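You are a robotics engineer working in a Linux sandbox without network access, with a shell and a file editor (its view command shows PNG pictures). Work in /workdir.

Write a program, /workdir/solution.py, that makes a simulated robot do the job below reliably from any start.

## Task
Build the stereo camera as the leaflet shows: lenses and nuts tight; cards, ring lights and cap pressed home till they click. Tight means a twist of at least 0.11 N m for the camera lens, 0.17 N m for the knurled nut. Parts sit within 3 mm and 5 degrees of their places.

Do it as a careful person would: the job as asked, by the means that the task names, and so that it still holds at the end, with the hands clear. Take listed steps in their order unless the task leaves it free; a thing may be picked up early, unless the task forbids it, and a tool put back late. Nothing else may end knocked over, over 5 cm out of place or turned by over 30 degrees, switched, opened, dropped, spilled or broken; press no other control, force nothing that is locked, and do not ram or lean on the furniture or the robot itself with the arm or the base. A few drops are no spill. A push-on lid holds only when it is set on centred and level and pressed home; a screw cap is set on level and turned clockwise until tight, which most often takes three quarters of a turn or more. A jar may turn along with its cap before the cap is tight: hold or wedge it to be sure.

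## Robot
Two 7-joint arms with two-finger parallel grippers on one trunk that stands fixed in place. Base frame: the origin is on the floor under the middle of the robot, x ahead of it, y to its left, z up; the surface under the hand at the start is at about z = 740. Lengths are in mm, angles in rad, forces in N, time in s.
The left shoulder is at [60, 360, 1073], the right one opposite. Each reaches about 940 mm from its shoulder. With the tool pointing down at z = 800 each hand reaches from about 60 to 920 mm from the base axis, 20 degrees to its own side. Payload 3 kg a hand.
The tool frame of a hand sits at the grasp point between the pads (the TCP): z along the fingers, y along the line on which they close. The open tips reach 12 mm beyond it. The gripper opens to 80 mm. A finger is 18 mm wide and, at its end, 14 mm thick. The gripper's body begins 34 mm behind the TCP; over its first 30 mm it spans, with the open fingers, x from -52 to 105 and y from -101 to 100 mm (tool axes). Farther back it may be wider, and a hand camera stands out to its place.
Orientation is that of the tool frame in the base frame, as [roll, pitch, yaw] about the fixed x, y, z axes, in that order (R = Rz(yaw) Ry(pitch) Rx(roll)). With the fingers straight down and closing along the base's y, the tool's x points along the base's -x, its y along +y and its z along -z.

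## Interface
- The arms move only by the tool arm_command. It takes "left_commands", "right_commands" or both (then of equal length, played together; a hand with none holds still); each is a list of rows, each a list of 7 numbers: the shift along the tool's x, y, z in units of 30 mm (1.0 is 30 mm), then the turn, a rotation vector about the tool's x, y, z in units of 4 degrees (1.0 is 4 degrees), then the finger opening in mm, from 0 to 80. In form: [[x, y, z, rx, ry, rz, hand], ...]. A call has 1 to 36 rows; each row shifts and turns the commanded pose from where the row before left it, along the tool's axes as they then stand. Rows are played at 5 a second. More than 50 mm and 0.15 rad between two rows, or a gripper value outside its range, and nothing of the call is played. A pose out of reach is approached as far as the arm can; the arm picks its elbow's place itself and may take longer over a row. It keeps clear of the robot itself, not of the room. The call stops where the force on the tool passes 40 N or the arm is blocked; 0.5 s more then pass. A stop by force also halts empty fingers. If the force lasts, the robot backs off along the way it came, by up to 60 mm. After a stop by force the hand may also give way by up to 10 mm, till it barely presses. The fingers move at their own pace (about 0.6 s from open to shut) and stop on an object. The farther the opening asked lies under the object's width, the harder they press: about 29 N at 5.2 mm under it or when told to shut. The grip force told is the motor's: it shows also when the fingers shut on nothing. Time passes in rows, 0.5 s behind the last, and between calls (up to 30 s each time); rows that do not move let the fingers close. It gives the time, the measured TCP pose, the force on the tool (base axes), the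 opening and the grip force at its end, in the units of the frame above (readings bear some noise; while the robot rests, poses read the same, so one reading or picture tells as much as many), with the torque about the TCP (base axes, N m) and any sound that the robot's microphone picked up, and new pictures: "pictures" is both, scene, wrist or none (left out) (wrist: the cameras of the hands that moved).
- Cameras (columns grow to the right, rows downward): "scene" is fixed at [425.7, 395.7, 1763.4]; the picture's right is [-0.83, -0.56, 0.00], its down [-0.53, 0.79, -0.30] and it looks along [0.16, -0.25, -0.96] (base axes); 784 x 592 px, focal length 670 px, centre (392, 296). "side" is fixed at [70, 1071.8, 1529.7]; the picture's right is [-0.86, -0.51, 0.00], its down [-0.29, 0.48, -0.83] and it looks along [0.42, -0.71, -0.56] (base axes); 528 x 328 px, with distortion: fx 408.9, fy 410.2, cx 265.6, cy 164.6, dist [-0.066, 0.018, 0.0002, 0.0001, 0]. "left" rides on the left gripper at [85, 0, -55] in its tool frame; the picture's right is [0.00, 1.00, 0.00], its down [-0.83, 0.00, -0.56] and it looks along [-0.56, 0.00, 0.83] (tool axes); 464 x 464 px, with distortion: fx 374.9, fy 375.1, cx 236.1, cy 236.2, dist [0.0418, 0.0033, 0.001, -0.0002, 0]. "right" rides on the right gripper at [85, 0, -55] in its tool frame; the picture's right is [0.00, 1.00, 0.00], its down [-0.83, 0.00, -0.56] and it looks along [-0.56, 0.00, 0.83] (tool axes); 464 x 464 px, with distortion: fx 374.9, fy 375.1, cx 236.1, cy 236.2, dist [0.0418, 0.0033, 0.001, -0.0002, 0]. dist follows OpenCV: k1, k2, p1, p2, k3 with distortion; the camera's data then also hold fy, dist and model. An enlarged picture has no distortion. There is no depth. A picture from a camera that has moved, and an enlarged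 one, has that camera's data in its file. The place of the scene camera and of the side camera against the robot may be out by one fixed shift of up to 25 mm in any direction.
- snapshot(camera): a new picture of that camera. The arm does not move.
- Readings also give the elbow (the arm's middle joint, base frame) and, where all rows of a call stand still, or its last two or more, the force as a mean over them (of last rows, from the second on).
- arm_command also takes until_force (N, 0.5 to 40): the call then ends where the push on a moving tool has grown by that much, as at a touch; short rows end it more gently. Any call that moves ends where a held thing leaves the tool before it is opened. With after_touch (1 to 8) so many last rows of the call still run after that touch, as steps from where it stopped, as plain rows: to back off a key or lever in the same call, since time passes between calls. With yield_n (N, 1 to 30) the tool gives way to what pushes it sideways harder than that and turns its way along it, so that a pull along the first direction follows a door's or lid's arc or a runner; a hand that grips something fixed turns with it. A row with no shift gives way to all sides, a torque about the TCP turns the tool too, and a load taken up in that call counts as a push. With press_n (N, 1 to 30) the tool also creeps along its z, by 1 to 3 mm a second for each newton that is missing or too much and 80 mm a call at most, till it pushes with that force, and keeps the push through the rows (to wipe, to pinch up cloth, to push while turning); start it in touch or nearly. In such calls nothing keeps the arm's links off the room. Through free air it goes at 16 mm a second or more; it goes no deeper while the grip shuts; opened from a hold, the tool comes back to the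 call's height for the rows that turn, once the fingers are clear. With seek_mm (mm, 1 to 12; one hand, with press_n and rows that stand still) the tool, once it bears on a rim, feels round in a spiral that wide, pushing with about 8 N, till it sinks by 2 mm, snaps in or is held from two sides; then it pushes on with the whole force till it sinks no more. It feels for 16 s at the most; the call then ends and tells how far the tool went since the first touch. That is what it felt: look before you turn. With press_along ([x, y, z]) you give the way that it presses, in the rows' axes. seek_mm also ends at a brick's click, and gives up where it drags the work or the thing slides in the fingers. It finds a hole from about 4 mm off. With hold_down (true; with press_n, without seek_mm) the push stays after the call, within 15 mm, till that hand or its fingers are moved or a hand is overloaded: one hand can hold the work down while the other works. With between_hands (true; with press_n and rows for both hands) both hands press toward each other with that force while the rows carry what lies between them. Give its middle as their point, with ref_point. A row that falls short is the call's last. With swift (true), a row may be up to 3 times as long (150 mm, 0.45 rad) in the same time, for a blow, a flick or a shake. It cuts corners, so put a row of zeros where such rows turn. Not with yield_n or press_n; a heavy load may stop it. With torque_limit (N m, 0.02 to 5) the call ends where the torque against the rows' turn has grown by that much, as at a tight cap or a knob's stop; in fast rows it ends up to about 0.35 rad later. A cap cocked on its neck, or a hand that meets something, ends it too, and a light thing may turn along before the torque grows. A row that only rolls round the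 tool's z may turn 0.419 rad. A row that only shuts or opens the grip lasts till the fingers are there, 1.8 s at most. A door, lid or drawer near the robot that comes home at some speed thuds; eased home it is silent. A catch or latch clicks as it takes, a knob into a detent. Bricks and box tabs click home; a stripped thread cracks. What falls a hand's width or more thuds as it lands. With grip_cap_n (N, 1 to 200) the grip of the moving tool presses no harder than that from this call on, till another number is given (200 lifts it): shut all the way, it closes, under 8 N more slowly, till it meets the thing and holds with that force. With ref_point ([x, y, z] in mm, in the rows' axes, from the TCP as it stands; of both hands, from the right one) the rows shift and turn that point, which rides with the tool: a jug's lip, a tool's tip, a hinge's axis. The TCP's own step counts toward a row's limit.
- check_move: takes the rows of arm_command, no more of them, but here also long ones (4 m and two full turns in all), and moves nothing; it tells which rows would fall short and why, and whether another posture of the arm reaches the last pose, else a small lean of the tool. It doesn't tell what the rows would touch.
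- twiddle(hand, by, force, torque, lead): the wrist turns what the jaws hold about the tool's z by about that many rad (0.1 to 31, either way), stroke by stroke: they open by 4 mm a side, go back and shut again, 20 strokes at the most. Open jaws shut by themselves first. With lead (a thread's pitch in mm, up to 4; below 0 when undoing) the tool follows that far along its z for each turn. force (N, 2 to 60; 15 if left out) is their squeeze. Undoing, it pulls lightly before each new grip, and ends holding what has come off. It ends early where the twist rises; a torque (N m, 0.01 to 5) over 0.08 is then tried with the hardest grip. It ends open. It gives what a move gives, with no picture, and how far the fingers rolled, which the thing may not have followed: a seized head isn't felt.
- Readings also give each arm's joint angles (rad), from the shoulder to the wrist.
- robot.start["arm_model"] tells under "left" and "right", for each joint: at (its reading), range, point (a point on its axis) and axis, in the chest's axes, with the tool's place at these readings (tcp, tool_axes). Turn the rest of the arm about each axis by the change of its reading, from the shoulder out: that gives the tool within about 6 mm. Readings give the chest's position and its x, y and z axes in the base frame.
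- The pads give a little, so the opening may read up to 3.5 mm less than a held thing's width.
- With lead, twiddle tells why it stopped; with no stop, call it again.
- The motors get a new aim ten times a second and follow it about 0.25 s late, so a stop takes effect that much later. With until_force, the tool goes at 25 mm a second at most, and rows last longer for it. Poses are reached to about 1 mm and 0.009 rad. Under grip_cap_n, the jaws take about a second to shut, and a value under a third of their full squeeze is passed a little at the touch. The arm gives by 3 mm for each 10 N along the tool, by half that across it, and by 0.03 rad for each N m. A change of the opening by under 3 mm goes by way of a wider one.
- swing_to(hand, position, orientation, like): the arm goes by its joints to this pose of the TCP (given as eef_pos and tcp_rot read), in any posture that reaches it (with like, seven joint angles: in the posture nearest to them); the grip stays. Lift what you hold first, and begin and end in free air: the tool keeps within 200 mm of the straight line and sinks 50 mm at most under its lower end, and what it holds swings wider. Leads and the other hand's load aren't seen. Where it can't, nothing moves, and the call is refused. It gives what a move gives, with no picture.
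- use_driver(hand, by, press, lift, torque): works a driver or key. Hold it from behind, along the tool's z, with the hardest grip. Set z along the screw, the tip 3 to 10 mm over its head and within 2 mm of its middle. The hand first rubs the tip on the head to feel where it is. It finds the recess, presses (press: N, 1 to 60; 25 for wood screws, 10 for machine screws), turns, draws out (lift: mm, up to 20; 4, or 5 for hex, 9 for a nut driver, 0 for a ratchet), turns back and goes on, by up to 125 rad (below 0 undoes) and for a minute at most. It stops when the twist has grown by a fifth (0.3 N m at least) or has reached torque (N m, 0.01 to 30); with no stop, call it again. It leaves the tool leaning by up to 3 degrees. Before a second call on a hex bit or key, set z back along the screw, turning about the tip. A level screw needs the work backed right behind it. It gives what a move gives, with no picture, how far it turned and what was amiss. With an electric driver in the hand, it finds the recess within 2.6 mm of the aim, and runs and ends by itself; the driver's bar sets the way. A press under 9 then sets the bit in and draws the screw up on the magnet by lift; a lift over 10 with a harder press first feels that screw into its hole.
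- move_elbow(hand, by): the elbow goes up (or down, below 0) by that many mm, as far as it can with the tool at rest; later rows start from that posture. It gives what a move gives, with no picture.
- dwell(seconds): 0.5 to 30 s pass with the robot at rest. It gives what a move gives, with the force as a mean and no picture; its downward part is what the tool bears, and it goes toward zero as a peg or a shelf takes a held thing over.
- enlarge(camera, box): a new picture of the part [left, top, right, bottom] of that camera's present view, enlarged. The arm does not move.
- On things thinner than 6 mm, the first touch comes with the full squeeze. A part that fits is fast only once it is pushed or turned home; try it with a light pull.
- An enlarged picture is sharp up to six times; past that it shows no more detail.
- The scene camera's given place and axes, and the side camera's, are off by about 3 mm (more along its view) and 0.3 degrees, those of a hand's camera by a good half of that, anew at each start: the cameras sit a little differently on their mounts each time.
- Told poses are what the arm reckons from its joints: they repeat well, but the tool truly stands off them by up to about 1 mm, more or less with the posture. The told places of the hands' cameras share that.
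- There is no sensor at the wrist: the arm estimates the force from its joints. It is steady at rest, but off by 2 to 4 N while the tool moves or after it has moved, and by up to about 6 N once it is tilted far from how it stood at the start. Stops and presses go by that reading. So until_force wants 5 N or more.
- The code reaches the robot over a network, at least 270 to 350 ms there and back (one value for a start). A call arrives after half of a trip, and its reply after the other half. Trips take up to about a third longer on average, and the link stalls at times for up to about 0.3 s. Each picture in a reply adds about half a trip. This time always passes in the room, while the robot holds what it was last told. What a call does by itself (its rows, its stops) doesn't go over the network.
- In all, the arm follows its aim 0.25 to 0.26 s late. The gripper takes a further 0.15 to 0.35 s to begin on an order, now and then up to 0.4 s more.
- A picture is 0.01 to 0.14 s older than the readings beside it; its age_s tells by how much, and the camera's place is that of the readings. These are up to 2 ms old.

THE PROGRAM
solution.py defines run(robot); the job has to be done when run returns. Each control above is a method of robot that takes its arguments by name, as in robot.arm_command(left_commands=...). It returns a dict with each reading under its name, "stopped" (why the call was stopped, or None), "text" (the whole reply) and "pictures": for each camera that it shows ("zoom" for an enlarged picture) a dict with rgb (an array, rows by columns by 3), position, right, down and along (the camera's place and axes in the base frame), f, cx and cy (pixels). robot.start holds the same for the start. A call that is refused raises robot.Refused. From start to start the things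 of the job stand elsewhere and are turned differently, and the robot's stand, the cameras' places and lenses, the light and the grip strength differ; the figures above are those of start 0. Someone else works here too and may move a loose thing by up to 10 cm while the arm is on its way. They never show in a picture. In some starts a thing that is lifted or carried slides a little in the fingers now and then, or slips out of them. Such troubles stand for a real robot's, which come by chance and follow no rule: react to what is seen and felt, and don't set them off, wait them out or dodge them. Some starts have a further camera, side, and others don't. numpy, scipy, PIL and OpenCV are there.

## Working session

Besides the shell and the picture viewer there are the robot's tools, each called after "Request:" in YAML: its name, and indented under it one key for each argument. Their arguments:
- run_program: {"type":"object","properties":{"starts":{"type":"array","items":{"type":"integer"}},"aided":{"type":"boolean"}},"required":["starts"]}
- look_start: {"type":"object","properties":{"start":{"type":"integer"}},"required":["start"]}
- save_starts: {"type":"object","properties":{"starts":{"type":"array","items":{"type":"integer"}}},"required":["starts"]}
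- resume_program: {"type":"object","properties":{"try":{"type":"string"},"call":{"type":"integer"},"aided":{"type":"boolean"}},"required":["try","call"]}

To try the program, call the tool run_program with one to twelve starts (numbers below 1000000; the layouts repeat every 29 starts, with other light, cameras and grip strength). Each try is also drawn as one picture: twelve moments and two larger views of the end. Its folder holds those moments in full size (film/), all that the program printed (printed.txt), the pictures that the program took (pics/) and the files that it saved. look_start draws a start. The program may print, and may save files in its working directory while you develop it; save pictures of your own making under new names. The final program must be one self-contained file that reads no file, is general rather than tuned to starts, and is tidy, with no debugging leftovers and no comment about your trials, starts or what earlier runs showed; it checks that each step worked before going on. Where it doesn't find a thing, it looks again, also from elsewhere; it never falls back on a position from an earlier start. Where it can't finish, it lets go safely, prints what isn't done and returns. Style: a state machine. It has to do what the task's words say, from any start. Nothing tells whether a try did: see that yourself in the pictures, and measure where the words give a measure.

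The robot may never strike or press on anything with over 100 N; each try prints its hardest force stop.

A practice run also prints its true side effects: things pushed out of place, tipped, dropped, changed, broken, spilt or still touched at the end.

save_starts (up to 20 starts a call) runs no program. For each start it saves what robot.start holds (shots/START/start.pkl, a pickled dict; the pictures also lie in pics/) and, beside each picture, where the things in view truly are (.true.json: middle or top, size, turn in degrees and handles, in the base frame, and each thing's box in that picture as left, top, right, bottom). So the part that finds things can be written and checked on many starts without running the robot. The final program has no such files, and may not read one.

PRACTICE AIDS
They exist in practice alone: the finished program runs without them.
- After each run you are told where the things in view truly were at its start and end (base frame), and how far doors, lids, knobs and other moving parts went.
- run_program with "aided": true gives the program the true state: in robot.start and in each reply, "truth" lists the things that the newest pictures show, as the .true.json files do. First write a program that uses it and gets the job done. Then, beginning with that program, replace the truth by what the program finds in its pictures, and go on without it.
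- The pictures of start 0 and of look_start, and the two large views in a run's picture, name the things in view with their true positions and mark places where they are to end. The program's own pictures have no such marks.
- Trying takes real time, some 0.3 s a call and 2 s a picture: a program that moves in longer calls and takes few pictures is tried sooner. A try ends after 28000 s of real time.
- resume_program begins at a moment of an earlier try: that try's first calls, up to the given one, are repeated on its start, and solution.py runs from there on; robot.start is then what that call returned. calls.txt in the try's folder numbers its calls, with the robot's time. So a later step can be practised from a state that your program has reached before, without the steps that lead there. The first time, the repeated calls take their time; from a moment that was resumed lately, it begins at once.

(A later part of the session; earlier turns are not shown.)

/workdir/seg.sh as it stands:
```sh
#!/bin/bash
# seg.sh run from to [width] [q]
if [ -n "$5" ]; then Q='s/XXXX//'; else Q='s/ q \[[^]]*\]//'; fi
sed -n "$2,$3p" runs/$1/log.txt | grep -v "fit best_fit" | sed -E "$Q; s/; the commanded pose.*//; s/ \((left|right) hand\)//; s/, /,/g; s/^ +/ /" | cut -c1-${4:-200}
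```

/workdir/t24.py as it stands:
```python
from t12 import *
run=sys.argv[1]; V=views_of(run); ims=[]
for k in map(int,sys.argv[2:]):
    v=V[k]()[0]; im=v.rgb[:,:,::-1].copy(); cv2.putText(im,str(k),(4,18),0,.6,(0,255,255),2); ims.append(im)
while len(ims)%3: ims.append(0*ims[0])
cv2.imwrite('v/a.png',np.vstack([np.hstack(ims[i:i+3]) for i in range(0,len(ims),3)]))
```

```bash
cd /workdir && ./seg.sh 035_start55 505 760 230
```

```text
 forced drag 8 True
 plan left hood drag 53.8 [654.09,78.05,817.21,-89.63,0.0,0.0] -> [704.09,78.05,817.21,-89.63,0.0,0.0] cost 0.13 cpu 0.3
== approach 628.3 8
 . 248 630.8 l 2  [653.6,78.4,907.1] F [-1.1,0.2,-0.9] Tz -0.08 w 66.8 0.0 
 look 69 [653.6,78.4,907.1,-89.7,-0.11,0.09]
 fit approach hood 1 score 0.84 n 223 moved [-0.39,-0.79,0.0] [0.0,0.0,-0.34] at [653.71,77.26,752.21] -90.0 truth [654.0,79.0,794.0] yaw -90.0 tilt 0 foot 752.0
== grasp 630.8 8
 . 251 633.8 l 4  [653.4,77.4,856.2] F [-2.6,0.3,-0.4] Tz 0.0 w 66.8 0.1 
 . 252 636.5 l 9 {'until': 10} [653.4,77.6,817.2] F [-1.4,-0.7,-0.6] Tz -0.04 w 66.8 0.1 
 . 253 638.2 l 2 {'grip_': 200} [653.4,77.6,817.3] F [-0.8,-0.7,0.0] Tz 0.0 w 54.1 24.9 
== drag 638.2 8
 . 254 641.5 l 12 {'until': 20} [702.5,77.6,817.4] F [-3.6,-0.2,-0.2] Tz -0.06 w 53.8 25.0 
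 . 255 644.6 l 9  [703.5,78.7,858.0] F [-2.0,-1.1,0.9] Tz -0.12 w 61.9 0.1 
== survey 644.6 8
 . 256 647.4 l 9  [619.8,481.5,1148.4] F [-0.6,0.6,-1.0] Tz -0.16 w 61.9 0.1 
 look 70 [619.8,481.5,1148.4,-0.06,20.0,-0.09]
 . 258 650.2 l 5  [740.4,299.9,1100.1] F [-0.6,0.3,-0.5] Tz 0.07 w 61.9 0.1 
 look 71 [740.4,299.9,1100.1,-0.09,0.11,-0.26]
 . 260 652.5 l 4  [619.9,180.5,1150.4] F [-1.7,-0.2,0.8] Tz -0.21 w 61.9 0.1 
 look 72 [619.9,180.5,1150.4,-0.1,19.6,0.02]
 . 262 655.6 l 8  [419.9,570.2,1038.5] F [-0.8,0.5,-0.2] Tz -0.26 w 61.9 0.1 
 . 263 657.8 r 6  [619.8,-338.8,1149.7] F [-1.6,-0.1,0.8] Tz 0.14 w 80.1 0.0 
 look 73 [619.8,-338.8,1149.7,-0.1,19.88,0.03]
 . 265 660.4 r 5  [739.9,-159.9,1100.3] F [0.0,-0.6,2.0] Tz 0.07 w 80.1 0.1 
 look 74 [739.9,-159.9,1100.3,-0.21,0.11,0.09]
 . 267 662.5 r 3  [620.2,-100.3,1149.9] F [-2.4,1.5,0.5] Tz 0.06 w 80.1 0.0 
 look 75 [620.2,-100.3,1149.9,-0.1,19.6,0.03]
 found [('base',701,78,-90),('ring ',694,-248,0),('ring ',897,-192,0),('filte',623,-165,0),('filte',828,-342,0),('cap',623,-234,0),('nut',651,276,0),('nut',739,389,0),('leafl',978,176,-21),('holde',824,387,90)] missing []
== calibrate 662.5 8
 mounts [1.36,0.62,0.85,-0.04,0.05,0.0] [0.38,2.64,0.85,-0.06,0.03,0.01]
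== choose 662.5 8
 plan left nut step 24.2 [739.14,388.65,757.23,-10.0,-26.0,0.0] -> [700.55,217.59,774.44,-51.7,-26.0,0.0] cost 8.36 cpu 0.23
== approach 662.5 8
 . 269 668.1 r 9  [419.6,-570.7,1040.4] F [0.1,1.3,2.2] Tz 0.07 w 80.1 0.0 
 . 270 670.4 l 7  [739.3,388.0,846.8] F [-0.8,-0.1,-1.0] Tz -0.05 w 36.9 0.1 
 look 76 [739.3,388.0,846.8,-10.22,-25.9,-0.08]
 fit approach nut 1 score 0.90 n 73 moved [0.87,1.39,0.0] [0.0,0.0,0.0] at [740.01,390.04,740.0] 0.0 truth [740.0,391.0,748.0] yaw 34.0 tilt 0 foot 740.0
== grasp 670.4 8
 . 273 673.3 l 4  [740.6,388.9,777.0] F [-1.1,-1.4,0.1] Tz -0.03 w 36.9 0.1 
 . 274 675.3 l 5 {'until': 10} [741.0,389.6,757.7] F [-0.1,1.0,-1.4] Tz -0.05 w 36.9 0.1 
 . 275 676.7 l 2 {'grip_': 200} [741.0,389.6,757.6] F [-0.3,0.9,-1.4] Tz -0.09 w 23.9 12.4 
== carry 676.7 8
 . 276 680.3 l 13  [700.7,217.0,866.6] F [-1.7,-0.6,-0.9] Tz -0.07 w 23.9 12.3 
 look 77 [700.7,217.0,866.6,-51.91,-26.01,-0.29]
 fit locate_assembly base 9 score 0.85 n 394 moved [0.04,-0.04,-0.08] [0.0,0.0,0.01] at [702.26,77.41,739.92] -89.4 truth [701.0,79.0,752.0] yaw -90.0 tilt 0 foot 740.0
== set_down 680.3 8
 . 278 683.8 l 4  [701.2,217.7,807.5] F [0.9,-1.7,-0.8] Tz -0.16 w 23.9 12.7 
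 . 279 685.1 l 1  [701.0,217.6,807.3] F [1.1,-1.9,-0.8] Tz -0.13 w 23.9 25.1 
 . 280 686.8 l 4 {'until': 9} [700.9,217.2,788.9] F [0.3,-1.7,0.1] Tz -0.04 w 23.9 24.4 
 . 281 689.4 l 8 {'until': 6} [699.9,217.9,780.5] F [-0.1,-0.4,0.3] Tz -0.09 w 23.9 24.8 ["stopped in row 8: force
== fasten 689.4 8
== start_thread 689.4 8
 . 282 692.8 l 12 {'press': 4} [700.4,218.0,780.2] F [-5.6,-1.1,6.9] Tz 0.04 w 23.9 24.8 
 . 283 695.0 l 2  [700.3,217.8,778.7] F [-1.8,-0.3,0.0] Tz -0.05 w 31.7 0.0 
== ratchet 695.0 8
 . 284 704.0 l 33  [699.9,218.2,779.0] F [-1.5,1.1,0.2] Tz -0.16 w 24.4 14.5 
 . 285 713.7 l 33  [700.1,218.0,778.5] F [-0.4,-0.2,-0.8] Tz -0.29 w 23.9 13.8 
 . 286 724.0 l 33  [699.7,217.7,778.5] F [-0.9,-2.0,-0.5] Tz -0.3 w 24.4 15.6 
 . 287 733.7 l 33  [700.2,217.7,779.1] F [-1.6,-2.1,-0.3] Tz -0.16 w 23.9 14.5 
 . 288 743.6 l 33  [699.7,218.0,778.8] F [-3.4,2.9,1.5] Tz 0.0 w 24.4 15.1 
 . 289 753.1 l 33  [699.7,218.0,778.8] F [-4.5,-0.1,0.8] Tz -0.02 w 23.9 14.0 
 . 290 763.0 l 33  [699.3,218.1,778.3] F [-3.5,1.2,0.5] Tz -0.13 w 24.4 15.3 
 . 291 772.6 l 33  [699.4,217.7,779.5] F [-3.2,-3.2,1.9] Tz -0.3 w 23.9 11.9 
 . 292 783.0 l 33  [699.4,218.2,778.6] F [-4.2,0.0,0.1] Tz -0.21 w 24.4 14.8 
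== tighten 783.0 8
 . 293 785.7 l 6  [700.3,217.7,775.7] F [-0.7,-0.9,-0.7] Tz -0.21 w 32.5 0.1 
 . 294 787.4 l 2 {'grip_': 31} [700.3,217.2,775.7] F [-1.0,-1.6,-1.1] Tz 0.0 w 23.7 25.1 
 . 295 791.4 l 15 {'torqu': 0.17} [700.0,217.3,775.8] F [-2.2,-0.2,0.0] Tz -0.14 w 23.7 25.3 
 . 296 795.4 l 15  [699.8,217.8,775.7] F [-1.2,1.0,-1.5] Tz -0.11 w 23.7 24.8 
 . 297 797.8 l 6  [699.9,217.9,775.5] F [-1.7,-0.8,-1.9] Tz -0.22 w 32.8 0.1 
 . 298 799.5 l 2 {'grip_': 31} [700.1,218.2,775.5] F [-2.5,-0.9,-0.8] Tz -0.2 w 24.2 25.2 
 . 299 803.8 l 15 {'torqu': 0.17} [700.3,217.4,775.5] F [-2.2,-1.3,-1.0] Tz -0.13 w 23.7 24.5 
 . 300 807.8 l 15  [700.1,218.1,775.6] F [-2.5,1.5,0.7] Tz 0.11 w 24.2 24.9 
 . 301 810.3 l 6  [700.5,217.6,775.7] F [-0.3,-0.1,-1.0] Tz 0.09 w 32.2 0.0 
 . 302 812.0 l 2 {'grip_': 31} [700.6,217.6,775.8] F [0.8,0.2,-0.4] Tz -0.15 w 23.7 24.9 
 . 303 813.2 l 15 {'torqu': 0.17} [700.6,217.5,775.8] F [-0.2,0.1,-0.6] Tz -0.23 w 23.7 25.5 ['stopped in row 2: the torque grew by the amount asked
 . 304 816.1 l 10  [699.4,217.0,776.1] F [-1.8,-2.1,0.8] Tz -0.05 w 23.9 25.1 
 . 305 818.2 l 4  [699.3,217.6,776.5] F [-1.2,-0.5,-1.0] Tz -0.06 w 32.0 0.0 
 . 306 820.0 l 2 {'grip_': 31} [699.3,217.9,776.9] F [-0.6,-1.3,-0.9] Tz 0.05 w 23.7 25.1 
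 . 307 822.2 l 15 {'torqu': 0.17} [699.2,218.1,776.9] F [-0.5,1.8,0.0] Tz -0.15 w 23.9 24.1 ['stopped in row 5: the torque grew by the amount asked
 . 308 824.9 l 9  [699.5,217.5,776.8] F [0.4,-1.4,0.8] Tz -0.14 w 23.9 25.3 
== inspect 824.9 8
 . 309 828.6 l 12  [700.0,217.7,861.2] F [-0.6,-0.4,-0.4] Tz -0.06 w 32.0 0.0 
 look 78 [700.0,217.7,861.2,-51.75,-26.01,0.29]
 fit locate_assembly base 9 score 0.70 n 350 moved [0.1,-0.08,-0.3] [0.0,0.0,0.0] at [701.34,78.37,739.7] -89.2 truth [700.0,79.0,752.0] yaw -90.0 tilt 0 foot 740.0
 fit inspect nut 1 score 0.87 n 61 moved [-0.51,-0.4,0.72] [0.0,0.0,0.0] at [698.85,217.96,757.42] -89.2 truth [699.0,219.0,765.0] yaw -37.0 tilt 0 foot 757.0
== tick_off 828.6 8
== choose 828.6 9
 plan left nut relocate 24.2 [650.55,276.05,754.5,-50.0,0.0,0.0] -> [604.0,-56.0,754.5,-100.0,0.0,0.0] cost 16.48 cpu 0.61
== approach 828.6 9
 . 311 833.1 l 5  [651.1,275.8,844.2] F [0.0,0.2,-0.1] Tz -0.04 w 36.9 0.0 
 look 79 [651.1,275.8,844.2,-50.28,0.06,-0.09]
 fit approach nut 1 score 0.86 n 73 moved [0.6,1.94,0.0] [0.0,0.0,0.0] at [651.15,277.98,740.0] 0.0 truth [652.0,279.0,748.0] yaw -142.0 tilt 0 foot 740.0
== grasp 833.1 9
 . 314 835.8 l 4  [651.8,278.2,777.0] F [-1.4,0.1,0.6] Tz -0.12 w 36.9 0.1 
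 . 315 837.9 l 6 {'until': 10} [651.4,278.2,755.4] F [-0.5,-0.2,0.5] Tz 0.03 w 36.9 0.0 
 . 316 839.4 l 2 {'grip_': 200} [651.3,278.2,755.2] F [-0.5,-0.3,0.0] Tz -0.05 w 24.7 16.2 
== carry 839.4 9
 . 317 844.1 l 19  [604.2,-56.6,847.5] F [-2.2,0.9,-1.4] Tz -0.14 w 24.7 16.0 
 look 80 [604.2,-56.6,847.5,-100.02,0.0,-0.21]
== set_down 844.1 9
 . 319 846.5 l 4  [604.5,-54.8,779.5] F [0.1,-0.6,-0.1] Tz -0.02 w 24.7 16.3 
 . 320 848.3 l 4 {'until': 9} [604.5,-55.3,761.8] F [-1.9,-1.2,-0.8] Tz -0.18 w 24.7 16.4 
 . 321 850.8 l 7 {'until': 6} [604.1,-54.9,754.3] F [-1.5,-0.5,-0.9] Tz -0.04 w 24.4 15.6 ["stopped in row 7: force
== put_down 850.8 9
 . 322 854.1 l 10  [604.2,-55.4,844.1] F [-0.5,-0.1,-1.8] Tz -0.13 w 32.5 0.0 
== choose 854.1 9
 plan right nut step 24.2 [603.61,-55.79,757.23,29.98,-26.0,0.0] -> [703.33,-61.61,773.93,128.81,-26.0,0.0] cost 8.41 cpu 0.16
== approach 854.1 9
 . 323 857.4 l 11  [419.3,569.9,1039.3] F [-0.7,-0.2,0.5] Tz -0.02 w 32.5 0.0 
 . 324 860.2 r 9  [602.2,-55.4,846.6] F [2.6,-2.2,4.4] Tz 0.16 w 36.7 0.0 
 look 81 [602.2,-55.4,846.6,30.14,-25.9,0.29]
 fit approach nut 1 score 0.92 n 73 moved [0.38,1.73,0.0] [0.0,0.0,0.0] at [603.99,-54.06,740.0] -50.0 truth [604.0,-54.0,748.0] yaw 168.0 tilt 0 foot 740.0
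== grasp 860.2 9
 . 327 863.0 r 4  [603.3,-53.6,776.2] F [0.4,-2.2,4.1] Tz 0.05 w 36.7 0.1 
 . 328 865.0 r 5 {'until': 10} [603.2,-54.0,757.4] F [0.5,-2.0,2.5] Tz 0.16 w 36.7 0.1 
 . 329 866.7 r 2 {'grip_': 200} [603.2,-54.0,757.6] F [0.4,-2.4,2.7] Tz 0.22 w 23.9 12.5 
== carry 866.7 9
 . 330 872.0 r 22  [702.1,-61.2,865.5] F [-0.1,-1.9,1.9] Tz -0.02 w 23.9 12.5 
 look 82 [702.1,-61.2,865.5,128.99,-26.18,-0.03]
 fit locate_assembly base 10 score 0.60 n 390 moved [-0.01,0.04,-0.05] [0.0,0.0,-0.0] at [699.53,84.18,739.95] -89.5 truth [700.0,79.0,752.0] yaw -90.0 tilt 0 foot 740.0
== set_down 872.0 9
 . 332 875.8 r 4  [700.7,-55.7,807.4] F [0.8,0.0,1.3] Tz 0.21 w 23.9 12.2 
 . 333 877.2 r 1  [700.6,-55.9,807.0] F [0.7,-0.1,1.1] Tz 0.2 w 23.9 24.8 
 . 334 878.9 r 4 {'until': 9} [701.0,-56.0,788.6] F [0.6,-1.2,1.5] Tz 0.09 w 23.9 25.1 
 . 335 881.2 r 8 {'until': 6} [701.7,-57.4,782.5] F [0.2,-0.3,3.6] Tz 0.13 w 23.9 24.6 ["stopped in row 7: force
 . 336 883.2 r 5 {'until': 12} [702.0,-57.4,782.4] F [0.2,-0.7,2.8] Tz 0.09 w 23.7 24.9 ["stopped in row 5: force
 . 337 890.9 r 33 {'press': 3} [702.1,-57.5,782.4] F [-0.9,-0.5,3.1] Tz 0.13 w 23.7 25.2 
!! set_down Setback the nut does not go in 
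== recover 890.9 9
 . 338 892.7 l 3  [419.3,569.9,1039.2] F [-1.3,0.6,0.4] Tz -0.1 w 40.6 0.0 
== carry 892.7 9
 . 339 895.7 r 10  [702.8,-61.2,860.4] F [0.0,-1.2,2.7] Tz 0.09 w 23.7 24.3 
 look 83 [702.8,-61.2,860.4,128.92,-25.9,-0.29]
 fit locate_assembly base 10 score 0.59 n 395 moved [-0.02,0.09,-0.08] [0.0,0.0,-0.01] at [699.61,84.3,739.92] -89.5 truth [700.0,79.0,752.0] yaw -90.0 tilt 0 foot 740.0
== set_down 895.7 9
 . 341 899.5 r 4  [701.6,-56.5,805.9] F [-1.6,-1.7,1.8] Tz 0.05 w 23.7 24.5 
 . 342 900.6 r 1  [701.4,-56.4,805.8] F [-1.8,-1.6,1.3] Tz 0.06 w 23.7 24.4 
 . 343 902.3 r 4 {'until': 9} [702.4,-56.4,788.1] F [-1.6,-0.7,2.4] Tz 0.02 w 23.7 24.5 
 . 344 904.6 r 8 {'until': 6} [701.8,-56.3,782.4] F [-0.8,0.1,2.7] Tz 0.03 w 23.7 24.5 ["stopped in row 7: force
 . 345 906.5 r 5 {'until': 12} [701.7,-56.2,782.4] F [-0.9,0.5,3.2] Tz 0.0 w 23.7 24.8 ["stopped in row 5: force
 . 346 914.0 r 33 {'press': 3} [700.9,-56.8,782.4] F [-0.1,-0.8,1.9] Tz 0.1 w 23.7 24.5 
!! set_down Setback the nut does not go in 
== recover 914.0 9
 . 347 915.7 l 3  [419.4,569.9,1039.1] F [-3.2,1.0,1.1] Tz -0.17 w 48.6 0.1 
== carry 915.7 9
 . 348 918.7 r 10  [704.3,-61.2,860.3] F [-0.3,-1.3,1.1] Tz 0.11 w 23.7 24.8 
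 look 84 [704.3,-61.2,860.3,128.92,-26.13,-0.18]
 fit locate_assembly base 10 score 0.60 n 396 moved [-0.03,0.06,-0.13] [0.0,0.0,-0.01] at [699.51,84.51,739.87] -89.5 truth [700.0,79.0,752.0] yaw -90.0 tilt 0 foot 740.0
== set_down 918.7 9
 . 350 922.4 r 4  [702.0,-56.1,806.3] F [0.2,0.4,2.2] Tz 0.21 w 23.7 24.5 
 . 351 923.4 r 1  [702.1,-56.4,806.2] F [-0.2,0.9,1.9] Tz 0.2 w 23.7 24.4 
 . 352 925.1 r 4 {'until': 9} [702.4,-56.0,788.0] F [0.2,0.2,2.3] Tz -0.01 w 23.7 24.2 
 . 353 927.1 r 8 {'until': 6} [702.6,-57.7,782.5] F [-0.1,0.8,3.2] Tz 0.16 w 23.7 24.6 ["stopped in row 6: force
 . 354 929.1 r 5 {'until': 12} [702.7,-57.8,782.5] F [0.2,0.7,3.0] Tz 0.16 w 23.7 24.6 ["stopped in row 5: force
 . 355 936.7 r 33 {'press': 3} [702.5,-57.2,782.5] F [0.0,-1.0,3.9] Tz 0.17 w 23.7 24.6 
!! set_down Setback the nut does not go in 
== recover 936.7 9
 . 356 938.5 l 3  [419.3,569.9,1039.2] F [-0.4,0.9,0.2] Tz -0.24 w 56.4 0.2 
 STALE
== carry 938.5 9
 . 357 943.9 r 22  [603.8,-54.5,848.5] F [-0.4,-3.6,4.3] Tz -0.04 w 23.7 24.1 
 look 85 [603.8,-54.5,848.5,30.04,-26.07,0.08]
 STALE
== set_down 943.9 9
 . 359 946.4 r 4  [602.0,-54.8,781.0] F [0.5,-2.5,3.5] Tz 0.15 w 23.7 24.6 
 . 360 948.1 r 4 {'until': 9} [602.3,-54.7,763.0] F [0.1,-2.4,3.4] Tz 0.09 w 23.7 24.2 
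 . 361 950.4 r 7 {'until': 6} [603.4,-55.5,757.8] F [0.4,-2.8,3.7] Tz 0.13 w 23.7 24.1 ["stopped in row 6: force
 STALE
== put_down 950.4 9
 . 362 953.8 r 10  [603.5,-55.5,846.5] F [1.1,-1.8,4.0] Tz 0.19 w 31.7 0.0 
 STALE
== choose 953.8 9
 STALE
== survey 953.8 9
 . 363 956.5 r 9  [419.5,-570.1,1039.2] F [-1.5,0.6,1.0] Tz 0.17 w 31.7 0.1 
 . 364 958.6 l 5  [620.3,479.6,1150.9] F [-1.8,0.6,0.0] Tz -0.11 w 56.4 0.0 
 look 86 [620.3,479.6,1150.9,-0.06,20.0,-0.09]
 . 366 961.3 l 5  [739.6,299.4,1098.5] F [-2.1,-0.2,-0.6] Tz 0.13 w 56.4 0.1 
 look 87 [739.6,299.4,1098.5,-0.09,0.06,-0.09]
 . 368 963.6 l 4  [619.6,179.6,1150.2] F [-1.4,0.5,-0.4] Tz -0.12 w 56.4 0.0 
 look 88 [619.6,179.6,1150.2,-0.2,19.88,0.3]
 . 370 966.9 l 8  [419.1,569.4,1040.7] F [-0.9,0.7,0.0] Tz -0.06 w 56.4 0.0 
 . 371 969.1 r 6  [620.4,-339.9,1148.9] F [-2.1,1.0,1.8] Tz -0.05 w 31.7 0.1 
 look 89 [620.4,-339.9,1148.9,-0.19,20.23,-0.03]
 . 373 971.6 r 5  [740.6,-160.2,1099.5] F [-0.5,0.4,1.0] Tz 0.11 w 31.7 0.1 
 look 90 [740.6,-160.2,1099.5,-0.32,0.29,0.09]
 . 375 973.6 r 3  [620.7,-100.6,1150.1] F [-0.8,-1.2,1.1] Tz 0.18 w 31.7 0.1 
 look 91 [620.7,-100.6,1150.1,-0.09,20.0,0.19]
 found [('base',701,78,-89),('ring ',694,-248,0),('ring ',897,-192,0),('filte',623,-165,0),('filte',828,-342,0),('cap',623,-234,0),('nut',605,-54,-50),('leafl',978,176,-21),('holde',824,387,90)] missing []
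== calibrate 973.6 9
 mounts [1.36,0.62,0.85,-0.04,0.05,0.0] [0.38,2.64,0.85,-0.06,0.03,0.01]
== choose 973.6 9
 plan right nut step 24.2 [604.61,-54.42,757.23,30.13,-26.0,0.0] -> [701.9,-62.14,774.1,128.57,-26.0,0.0] cost 14.41 cpu 0.13
```

```bash
cd /workdir && export OMP_NUM_THREADS=1; sed -n 640,650p runs/035_start55/log.txt | cut -c1-220; python t24.py 035_start55 77 82 83; cat t12.py; sed -n 1,249p src/b_vision.py
```

```text
== carry 866.7 9
   . 330 872.0 r 22  [702.1, -61.2, 865.5] F [-0.1, -1.9, 1.9] Tz -0.02 w 23.9 12.5 q [-0.2, 1.0, 0.8, 1.4, -0.3, 1.1, -1.8] 
   look 82 [702.1, -61.2, 865.5, 128.99, -26.18, -0.03]
      fit best_fit nut 1 score 0.20 n 52 moved [-0.21, 0.23, 0.52] [0.01, 0.01, -0.0] at [701.86, -60.92, 848.42] 49.0 truth [702.0, -61.0, 856.0] yaw -94.0 tilt 0 foot 848.0
      fit best_fit nut 1 score 0.46 n 51 moved [-1.04, 1.19, 0.92] [0.62, 0.5, -0.0] at [701.03, -59.96, 848.82] 49.0 truth [702.0, -61.0, 856.0] yaw -94.0 tilt 0 foot 848.0
      fit best_fit nut 1 score 0.26 n 51 moved [-0.21, 0.12, 4.76] [0.11, 0.09, 0.0] at [701.86, -61.03, 846.66] 49.0 truth [702.0, -61.0, 856.0] yaw -94.0 tilt 0 foot 848.0
      fit best_fit nut 1 score 0.23 n 35 moved [-0.09, 0.03, 4.64] [-2.59, -2.08, -0.0] at [701.98, -61.12, 846.54] 49.0 truth [702.0, -61.0, 856.0] yaw -94.0 tilt 0 foot 848.0
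      fit best_fit nut 1 score 0.03 n 71 moved [0.18, -0.22, -3.57] [-0.54, -0.43, 0.0] at [702.25, -61.37, 829.33] 49.0 truth [702.0, -61.0, 856.0] yaw -94.0 tilt 0 foot 848.0
      fit best_fit nut 1 score 0.11 n 74 moved [0.98, -1.18, -2.38] [-7.09, -5.71, -0.0] at [703.05, -62.33, 830.52] 48.9 truth [702.0, -61.0, 856.0] yaw -94.0 tilt 0 foot 848.0
      fit best_fit base 10 score 0.51 n 388 moved [-1.64, 4.91, 0.0] [0.0, 0.0, -0.34] at [699.71, 83.28, 740.0] -89.5 truth [700.0, 79.0, 752.0] yaw -90.0 tilt 0 foot 740.0
      fit best_fit base 10 score 0.60 n 389 moved [-1.81, 5.78, 0.0] [0.0, 0.0, -0.32] at [699.54, 84.15, 740.0] -89.5 truth [700.0, 79.0, 752.0] yaw -90.0 tilt 0 foot 740.0
from dev import *
import re, ast, types
def views_of(run):
    out = []
    for v in pickle.load(open('runs/%s/views.pkl' % run, 'rb')):
        def make(v=v):
            view = View(dict(rgb=cv2.imdecode(v[2], 1), f=v[3], cx=v[4][0], cy=v[4][1], position=v[5], right=v[6][:, 0], down=v[6][:, 1], along=v[6][:, 2]), Thing('hand', v[7][:3], tool_axes(v[7]), fingers(v[8], 1)))
            return view, v[7], v[9]
        out.append(make)
    return out
vec = lambda p, l: np.array(ast.literal_eval(re.search(p + r' (\[.*?\])', l).group(1)))
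if __name__ == '__main__':
  stats = {}
  for run in sys.argv[1:]:
    V = views_of(run); L = open('runs/%s/log.txt' % run).read().split('\n')
    for i, l in enumerate(L):
        if l.startswith('   plan'): plan = l
        if 'grip_\': 200' in l: pickz = ast.literal_eval(re.search(r'\} (\[.*?\])', l).group(1))[2]
        if 'fit measure_load' in l and L[i-1].startswith('   look') and 'truth' in l and 'tumble' not in plan:
            view, pose, T = V[int(L[i-1].split()[1])]()
            kind = re.search(r'measure_load (.*?) 1 score', l).group(1)
            at = vec(' at', l) - vec('moved', l); yaw = float(re.search(r'\] (\S+) truth', l).group(1))
            at[2] -= pickz - ast.literal_eval(re.search(r'(\[.*?\])', plan).group(1))[2]
            t = vec('truth', l); foot = float(l.split()[-1])
            arm = types.SimpleNamespace(pose=pose, measured=pose, held=standing(kind, *at[:2], yaw, at[2]), load=None)
            b = types.SimpleNamespace(scene=[from_truth(x) for x in T if x['name'] in NAME and x['centre'] != t.tolist() and x['tilt'] < 3])
            got = []
            def spy(*a, _f=best_fit, **k):
                r = _f(*a, **k); got.append(r[0]); return r
            real, globals()['best_fit'] = best_fit, spy
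            import dev; dev.best_fit = spy
            Builder.measure_load(b, arm, view); dev.best_fit = globals()['best_fit'] = real
            p = in_room(arm.load, pose) if arm.load else arm.held
            stats.setdefault(kind, []).append([got[0], p.position[2] - foot, p.lean])
            if abs(p.position[2] - foot) > 2 or p.lean > 1.5 or abs(at[2] - foot) > 2.5 or got[0] < .35:
                print(run, L[i-1].split()[1], kind, 'score %.2f' % got[0], 'prior dz %.1f' % (at[2] - foot), 'now dz %.1f' % (p.position[2] - foot), 'lean %.1f' % p.lean, re.search(r'tilt \d+', l).group(0), 'moved', (p.position - at).round(1))
  for k, s in stats.items(): s = np.array(s); print(k, len(s), 'score min/med', s[:, 0].min().round(2), np.median(s[:, 0]).round(2), 'dz med/sd', np.median(s[:, 1]).round(2), s[:, 1].std().round(2))


# ---------------------------------------------------------------------------------------------
# Fitting shapes to pictures
# ---------------------------------------------------------------------------------------------

def log_colour(rgb):
    return np.log(np.asarray(rgb, np.float32) + 12)


TONES = log_colour(list(PALETTE.values()))


class View:
    """A picture without distortion, and where it was taken from."""

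    def __init__(self, picture, hand=None, mount=np.zeros(6)):
        self.rgb = np.ascontiguousarray(picture['rgb'], np.uint8)
        self.tones = log_colour(cv2.GaussianBlur(self.rgb.astype(np.float32), (0, 0), 0.8))
        self.focal = float(picture['f'])
        self.centre = np.array([picture['cx'], picture['cy']], float)
        self.eye = np.array(picture['position'], float)
        self.axes = np.array([picture['right'], picture['down'], picture['along']], float).T
        self.hand = hand
        self.remount(mount)

    def remount(self, error):
        """Corrects the camera's place by a shift and a turn in its own axes."""
        self.eye = self.eye + self.axes @ error[:3]
        self.axes = self.axes @ Rotation.from_rotvec(error[3:]).as_matrix()

    def project(self, points):
        own = (points - self.eye) @ self.axes
        depth = np.maximum(own[..., 2], 1e-3)
        return self.centre + self.focal * own[..., :2] / depth[..., None], depth

    def rays(self, pixels):
        flat = (np.atleast_2d(pixels) - self.centre) / self.focal
        return np.c_[flat, np.ones(len(flat))] @ self.axes.T + 1e-9

    def on_level(self, pixels, z):
        rays = self.rays(pixels)
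        return self.eye + rays * ((z - self.eye[2]) / np.minimum(rays[:, 2:], -1e-3))

    def inside(self, pixels, border=0.0):
        size = np.array(self.rgb.shape[1::-1])
        return ((pixels >= border) & (pixels <= size - 1 - border)).all(-1)

    def render(self, pixels, things):
        """The colour and the depth that the models give at these pixels."""
        rays = self.rays(pixels)
        depth = np.where(rays[:, 2] < 0, (TABLE - self.eye[2]) / rays[:, 2], 1e6)
        colour = np.zeros(len(rays), int)
        for thing in things + ([self.hand] if self.hand else []):
            eye, own = thing.to_own(self.eye), rays @ thing.axes
            near = np.flatnonzero((thing.bounds.hit(eye, own) < depth)
                                  | (thing.bounds.distance(eye[None]) < 0))
            for solid in thing.solids if len(near) else ():
                hit = solid.hit(eye, own[near])
                front = hit < depth[near]
                depth[near[front]] = hit[front]
                colour[near[front]] = COLOURS.index(solid.colour)
        return colour, depth


class Edges:
    """The edges that a group of things should show in a view, and the picture across them.

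    For each edge point, `strength` tells how much the picture looks like the expected change of
    colour at each of the offsets `across` (mm); `pull` is the way in the room that offsets count.
    """

    def __init__(self, view, group, scene, reach, focus=None):
        scale = view.focal / max(np.linalg.norm(group[0].middle - view.eye), 30)
        step = max(1.5 if max(t.bounds.half[0] for t in group) < 60 else 2.5, 2.5 / scale)
        found = [(thing.to_room(p), t @ thing.axes.T) for thing in group for solid in thing.solids
                 for p, t in [solid.edges(thing.to_own(view.eye), step)]]
        points, tangents = (np.vstack(part) for part in zip(*found))
        pixels, depth = view.project(points)
        keep = view.inside(pixels, 4) & (depth > 15)
        points, tangents, pixels, depth = points[keep], tangents[keep], pixels[keep], depth[keep]
        along = unit(view.project(points + 0.1 * tangents)[0] - pixels)
        normal, per_mm = along[:, ::-1] * [1, -1], view.focal / depth[:, None]
        things = group + [thing for thing in scene if thing not in group]
        gap = normal * np.maximum(0.4 * per_mm, 0.7)
        colour, seen = view.render(np.vstack([pixels - gap, pixels + gap]), things)
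        colour, seen = colour.reshape(2, -1), seen.reshape(2, -1)
        keep = ((colour[0] != colour[1]) & (colour != COLOURS.index('hand')).all(0)
                & (np.abs(seen.min(0) - depth) < 2 + 3 / per_mm[:, 0]))
        self.points, pixels, normal, per_mm = points[keep], pixels[keep], normal[keep], per_mm[keep]
        self.pull = np.c_[normal, -((pixels - view.centre) * normal).sum(1) / view.focal]
        self.pull = self.pull @ view.axes.T
        self.weight = np.ones(len(self.points))
        if focus is not None:
            self.weight /= 1 + ((self.points - focus) ** 2).sum(1) / 60 ** 2
        self.tolerance = max(0.5, 1.0 / scale)
        pitch = self.tolerance / 3
        count = int(reach / pitch) + 2
        self.across = np.arange(-count, count + 1) * pitch
        self.strength = np.zeros((0, len(self.across)))
        if len(self.points):
            change = TONES[colour[1, keep]] - TONES[colour[0, keep]]
            offsets = np.arange(-count - 4, count + 5) * pitch
            path = pixels[:, None] + (normal * per_mm)[:, None] * offsets[:, None]
            self.strength = self._steps(view, path.astype(np.float32), change)

    @staticmethod
    def _steps(view, path, change):
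        """Steps in colour along each path. Hue counts more than brightness, which shadows alter."""
        change = unit(change) * np.minimum(np.linalg.norm(change, axis=1, keepdims=True), 0.9)
        key = change - 0.85 * change.mean(1, keepdims=True)
        key /= np.maximum((key * change).sum(1, keepdims=True), 0.05)
        tones = cv2.remap(view.tones, path[..., 0], path[..., 1], cv2.INTER_LINEAR,
                          borderMode=cv2.BORDER_REPLICATE)
        level = (tones * key[:, None].astype(np.float32)).sum(2)
        kernel = np.array([[-1, -2, -2, -1.5, 0, 1.5, 2, 2, 1]], np.float32) / 5.5
        return np.maximum(cv2.filter2D(level, -1, kernel)[:, 4:-4], 0)

    def slopes(self, pivot):
        """How each edge point's offset changes with a shift and a turn about `pivot`."""
        return np.c_[self.pull, np.cross(self.points - pivot, self.pull)]

    def nearest(self, spread):
        """For each edge point, the offset of the best step near it and how much it counts."""
        rows = np.arange(len(self.points))
        padded = np.pad(self.strength, ((0, 0), (1, 1)), constant_values=np.inf)
        peaks = (self.strength >= padded[:, :-2]) & (self.strength > padded[:, 2:])
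        merit = peaks * np.minimum(self.strength, 0.8) * np.exp(-0.5 * (self.across / spread) ** 2)
        best = np.clip(merit.argmax(1), 1, len(self.across) - 2)
        before, peak, after = (self.strength[rows, best + k] for k in (-1, 0, 1))
        curvature = np.maximum(2 * peak - before - after, 1e-6)
        fraction = np.clip(0.5 * (after - before) / curvature, -1, 1)
        offset = self.across[best] + fraction * (self.across[1] - self.across[0])
        return offset, self.weight * peaks[rows, best] * np.clip((peak - 0.1) / 0.3, 0, 1)


def solve(slopes, offsets, weights, tolerance, stiffness, pulled=0.0):
    """Robust least squares, with a spring of `stiffness` that pulls the answer to `pulled`."""
    answer = np.zeros(slopes.shape[1])
    for width in (4, 2, 1, 1):
        share = weights / (1 + ((offsets - slopes @ answer) / (width * tolerance)) ** 2)
        answer = np.linalg.solve((slopes.T * share) @ slopes + np.diag(stiffness),
                                 (slopes.T * share) @ offsets + stiffness * pulled)
    return answer


def slide(axis, spread):
    return np.r_[axis, 0, 0, 0] * spread


def swivel(axis, degrees):
    return np.r_[0, 0, 0, axis] * np.radians(degrees)


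def on_table(thing, spread, degrees):
    """The ways in which a standing thing may be off its assumed place, each at its likely size."""
    ways = [slide(X, spread), slide(Y, spread)]
    return ways if thing.looks_round else ways + [swivel(Z, degrees)]


def fit(views, group, scene, ways, search=True, focus=None):
    """Moves a rigid group of things along `ways` till its edges lie on those in the views.

    Returns the share of edge points that then match, and how many there are.
    """
    ways = np.array(ways).T
    pivot = group[0].middle if focus is None else focus
    size = np.linalg.norm(group[0].bounds.half)
    extent = np.linalg.norm(ways[:3], axis=0) + size * np.linalg.norm(ways[3:], axis=0)
    moved, score, count = np.zeros(ways.shape[1]), 0.0, 0
    for stage in range(0 if search else 1, 4):
        reach = 2.2 * np.linalg.norm(extent[:3]) if stage == 0 else 3.0
        edges = [Edges(view, group, scene, reach, focus) for view in views]
        edges = [e for e in edges if len(e.points)]
        count = sum(len(e.points) for e in edges)
        if count < 8:
            return 0.0, count
        slopes = [e.slopes(pivot) @ ways for e in edges]
        tolerance = np.mean([e.tolerance for e in edges])
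        if stage == 0:
            step = best_on_grid(edges, slopes, extent)
        else:
            offsets, weights = (np.concatenate(part) for part in zip(
                *(e.nearest(tolerance * (3 if stage == 1 else 1.5)) for e in edges)))
            step = solve(np.vstack(slopes), offsets, weights, tolerance,
                         np.full(len(moved), 2.0), -moved)
            close = np.abs(offsets - np.vstack(slopes) @ step) < 1.3 * tolerance
            score = (weights * close).sum() / sum(e.weight.sum() for e in edges)
        moved += step
        for thing in group:
            thing.shift(ways @ step, pivot)
        pivot = pivot + (ways @ step)[:3]
    return score, count


def best_fit(views, group, scene, trials, focus=None):
    """Fits copies of a group, once for each trial: a twist to start from, the ways, a handicap."""
    results = []
    for twist, ways, handicap in trials:
        copies = [thing.copy() for thing in group]
        for thing in copies:
            thing.shift(twist + np.zeros(6), group[0].position)
        score, count = fit(views, copies, scene, ways, True, focus)
        results.append((score * min(1.0, count / 25) - handicap, copies))
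    return max(results, key=lambda result: result[0])


def best_on_grid(edges, slopes, extent):
    """Tries the first three ways on a grid of twice their likely size; gives the best step."""
    ticks = [np.linspace(-2, 2, 2 * int(np.clip(2 * e / 1.2, 1, 8)) + 1) for e in extent[:3]]
    grid = np.array(list(product(*ticks)))
    cell = max(e * (t[1] - t[0]) for e, t in zip(extent, ticks))
    merit = np.zeros(len(grid))
    for e, slope in zip(edges, slopes):
        pitch, some = e.across[1] - e.across[0], slice(None, None, len(e.points) // 250 + 1)
        kernel = np.ones((1, 2 * int(cell / pitch / 2) + 1), np.uint8)
        strength = cv2.dilate(np.minimum(e.strength[some], 0.6), kernel)
        index = np.rint((slope[some, :len(ticks)] @ grid.T - e.across[0]) / pitch).astype(int)
        merit += e.weight[some] @ np.take_along_axis(strength, index.clip(0, len(e.across) - 1), 1)
    best = grid[(merit * (1 - 0.01 * (grid ** 2).sum(1))).argmax()]
    return np.r_[best, np.zeros(len(extent) - len(best))]


def calibrate(views, base, scene):
    """How a hand camera is off its told place, from views of the base at several wrist turns."""
    spread = np.r_[[2.0] * 3, [0.004] * 3]
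    total, scores = np.zeros(6), []
    for stage in range(5):
        slopes, offsets, weights, scores = [], [], [], []
        for view in views:
            copy = base.copy()
            others = [thing for thing in scene if thing is not base]
            scores.append(fit([view], [copy], others, on_table(base, 4, 1), stage == 0)[0])
            edges = Edges(view, [copy], others, 3.0)
            offset, weight = edges.nearest(1.0)
            true = base.to_room(copy.to_own(edges.points))
            camera = edges.slopes(view.eye)
            slopes.append(np.c_[-camera[:, :3] @ view.axes, -camera[:, 3:] @ view.axes,
                                edges.slopes(base.position)[:, [0, 1, 5]]])
            offsets.append(offset + ((edges.points - true) * edges.pull).sum(1))
            weights.append(weight)
        step = solve(np.vstack(slopes), np.concatenate(offsets), np.concatenate(weights), 0.7,
                     np.r_[8 / spread ** 2, 1e-3, 1e-3, 1], np.r_[-total, 0, 0, 0])
        total += step[:6]
        base.shift(np.r_[step[6:8], 0, 0, 0, step[8]], base.position)
        for view in views:
            view.remount(step[:6])
    misfit = [np.average(np.abs(o), weights=w + 1e-9) for o, w in zip(offsets, weights) if len(o)]
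    return total, min(scores), max(misfit, default=np.inf)
```

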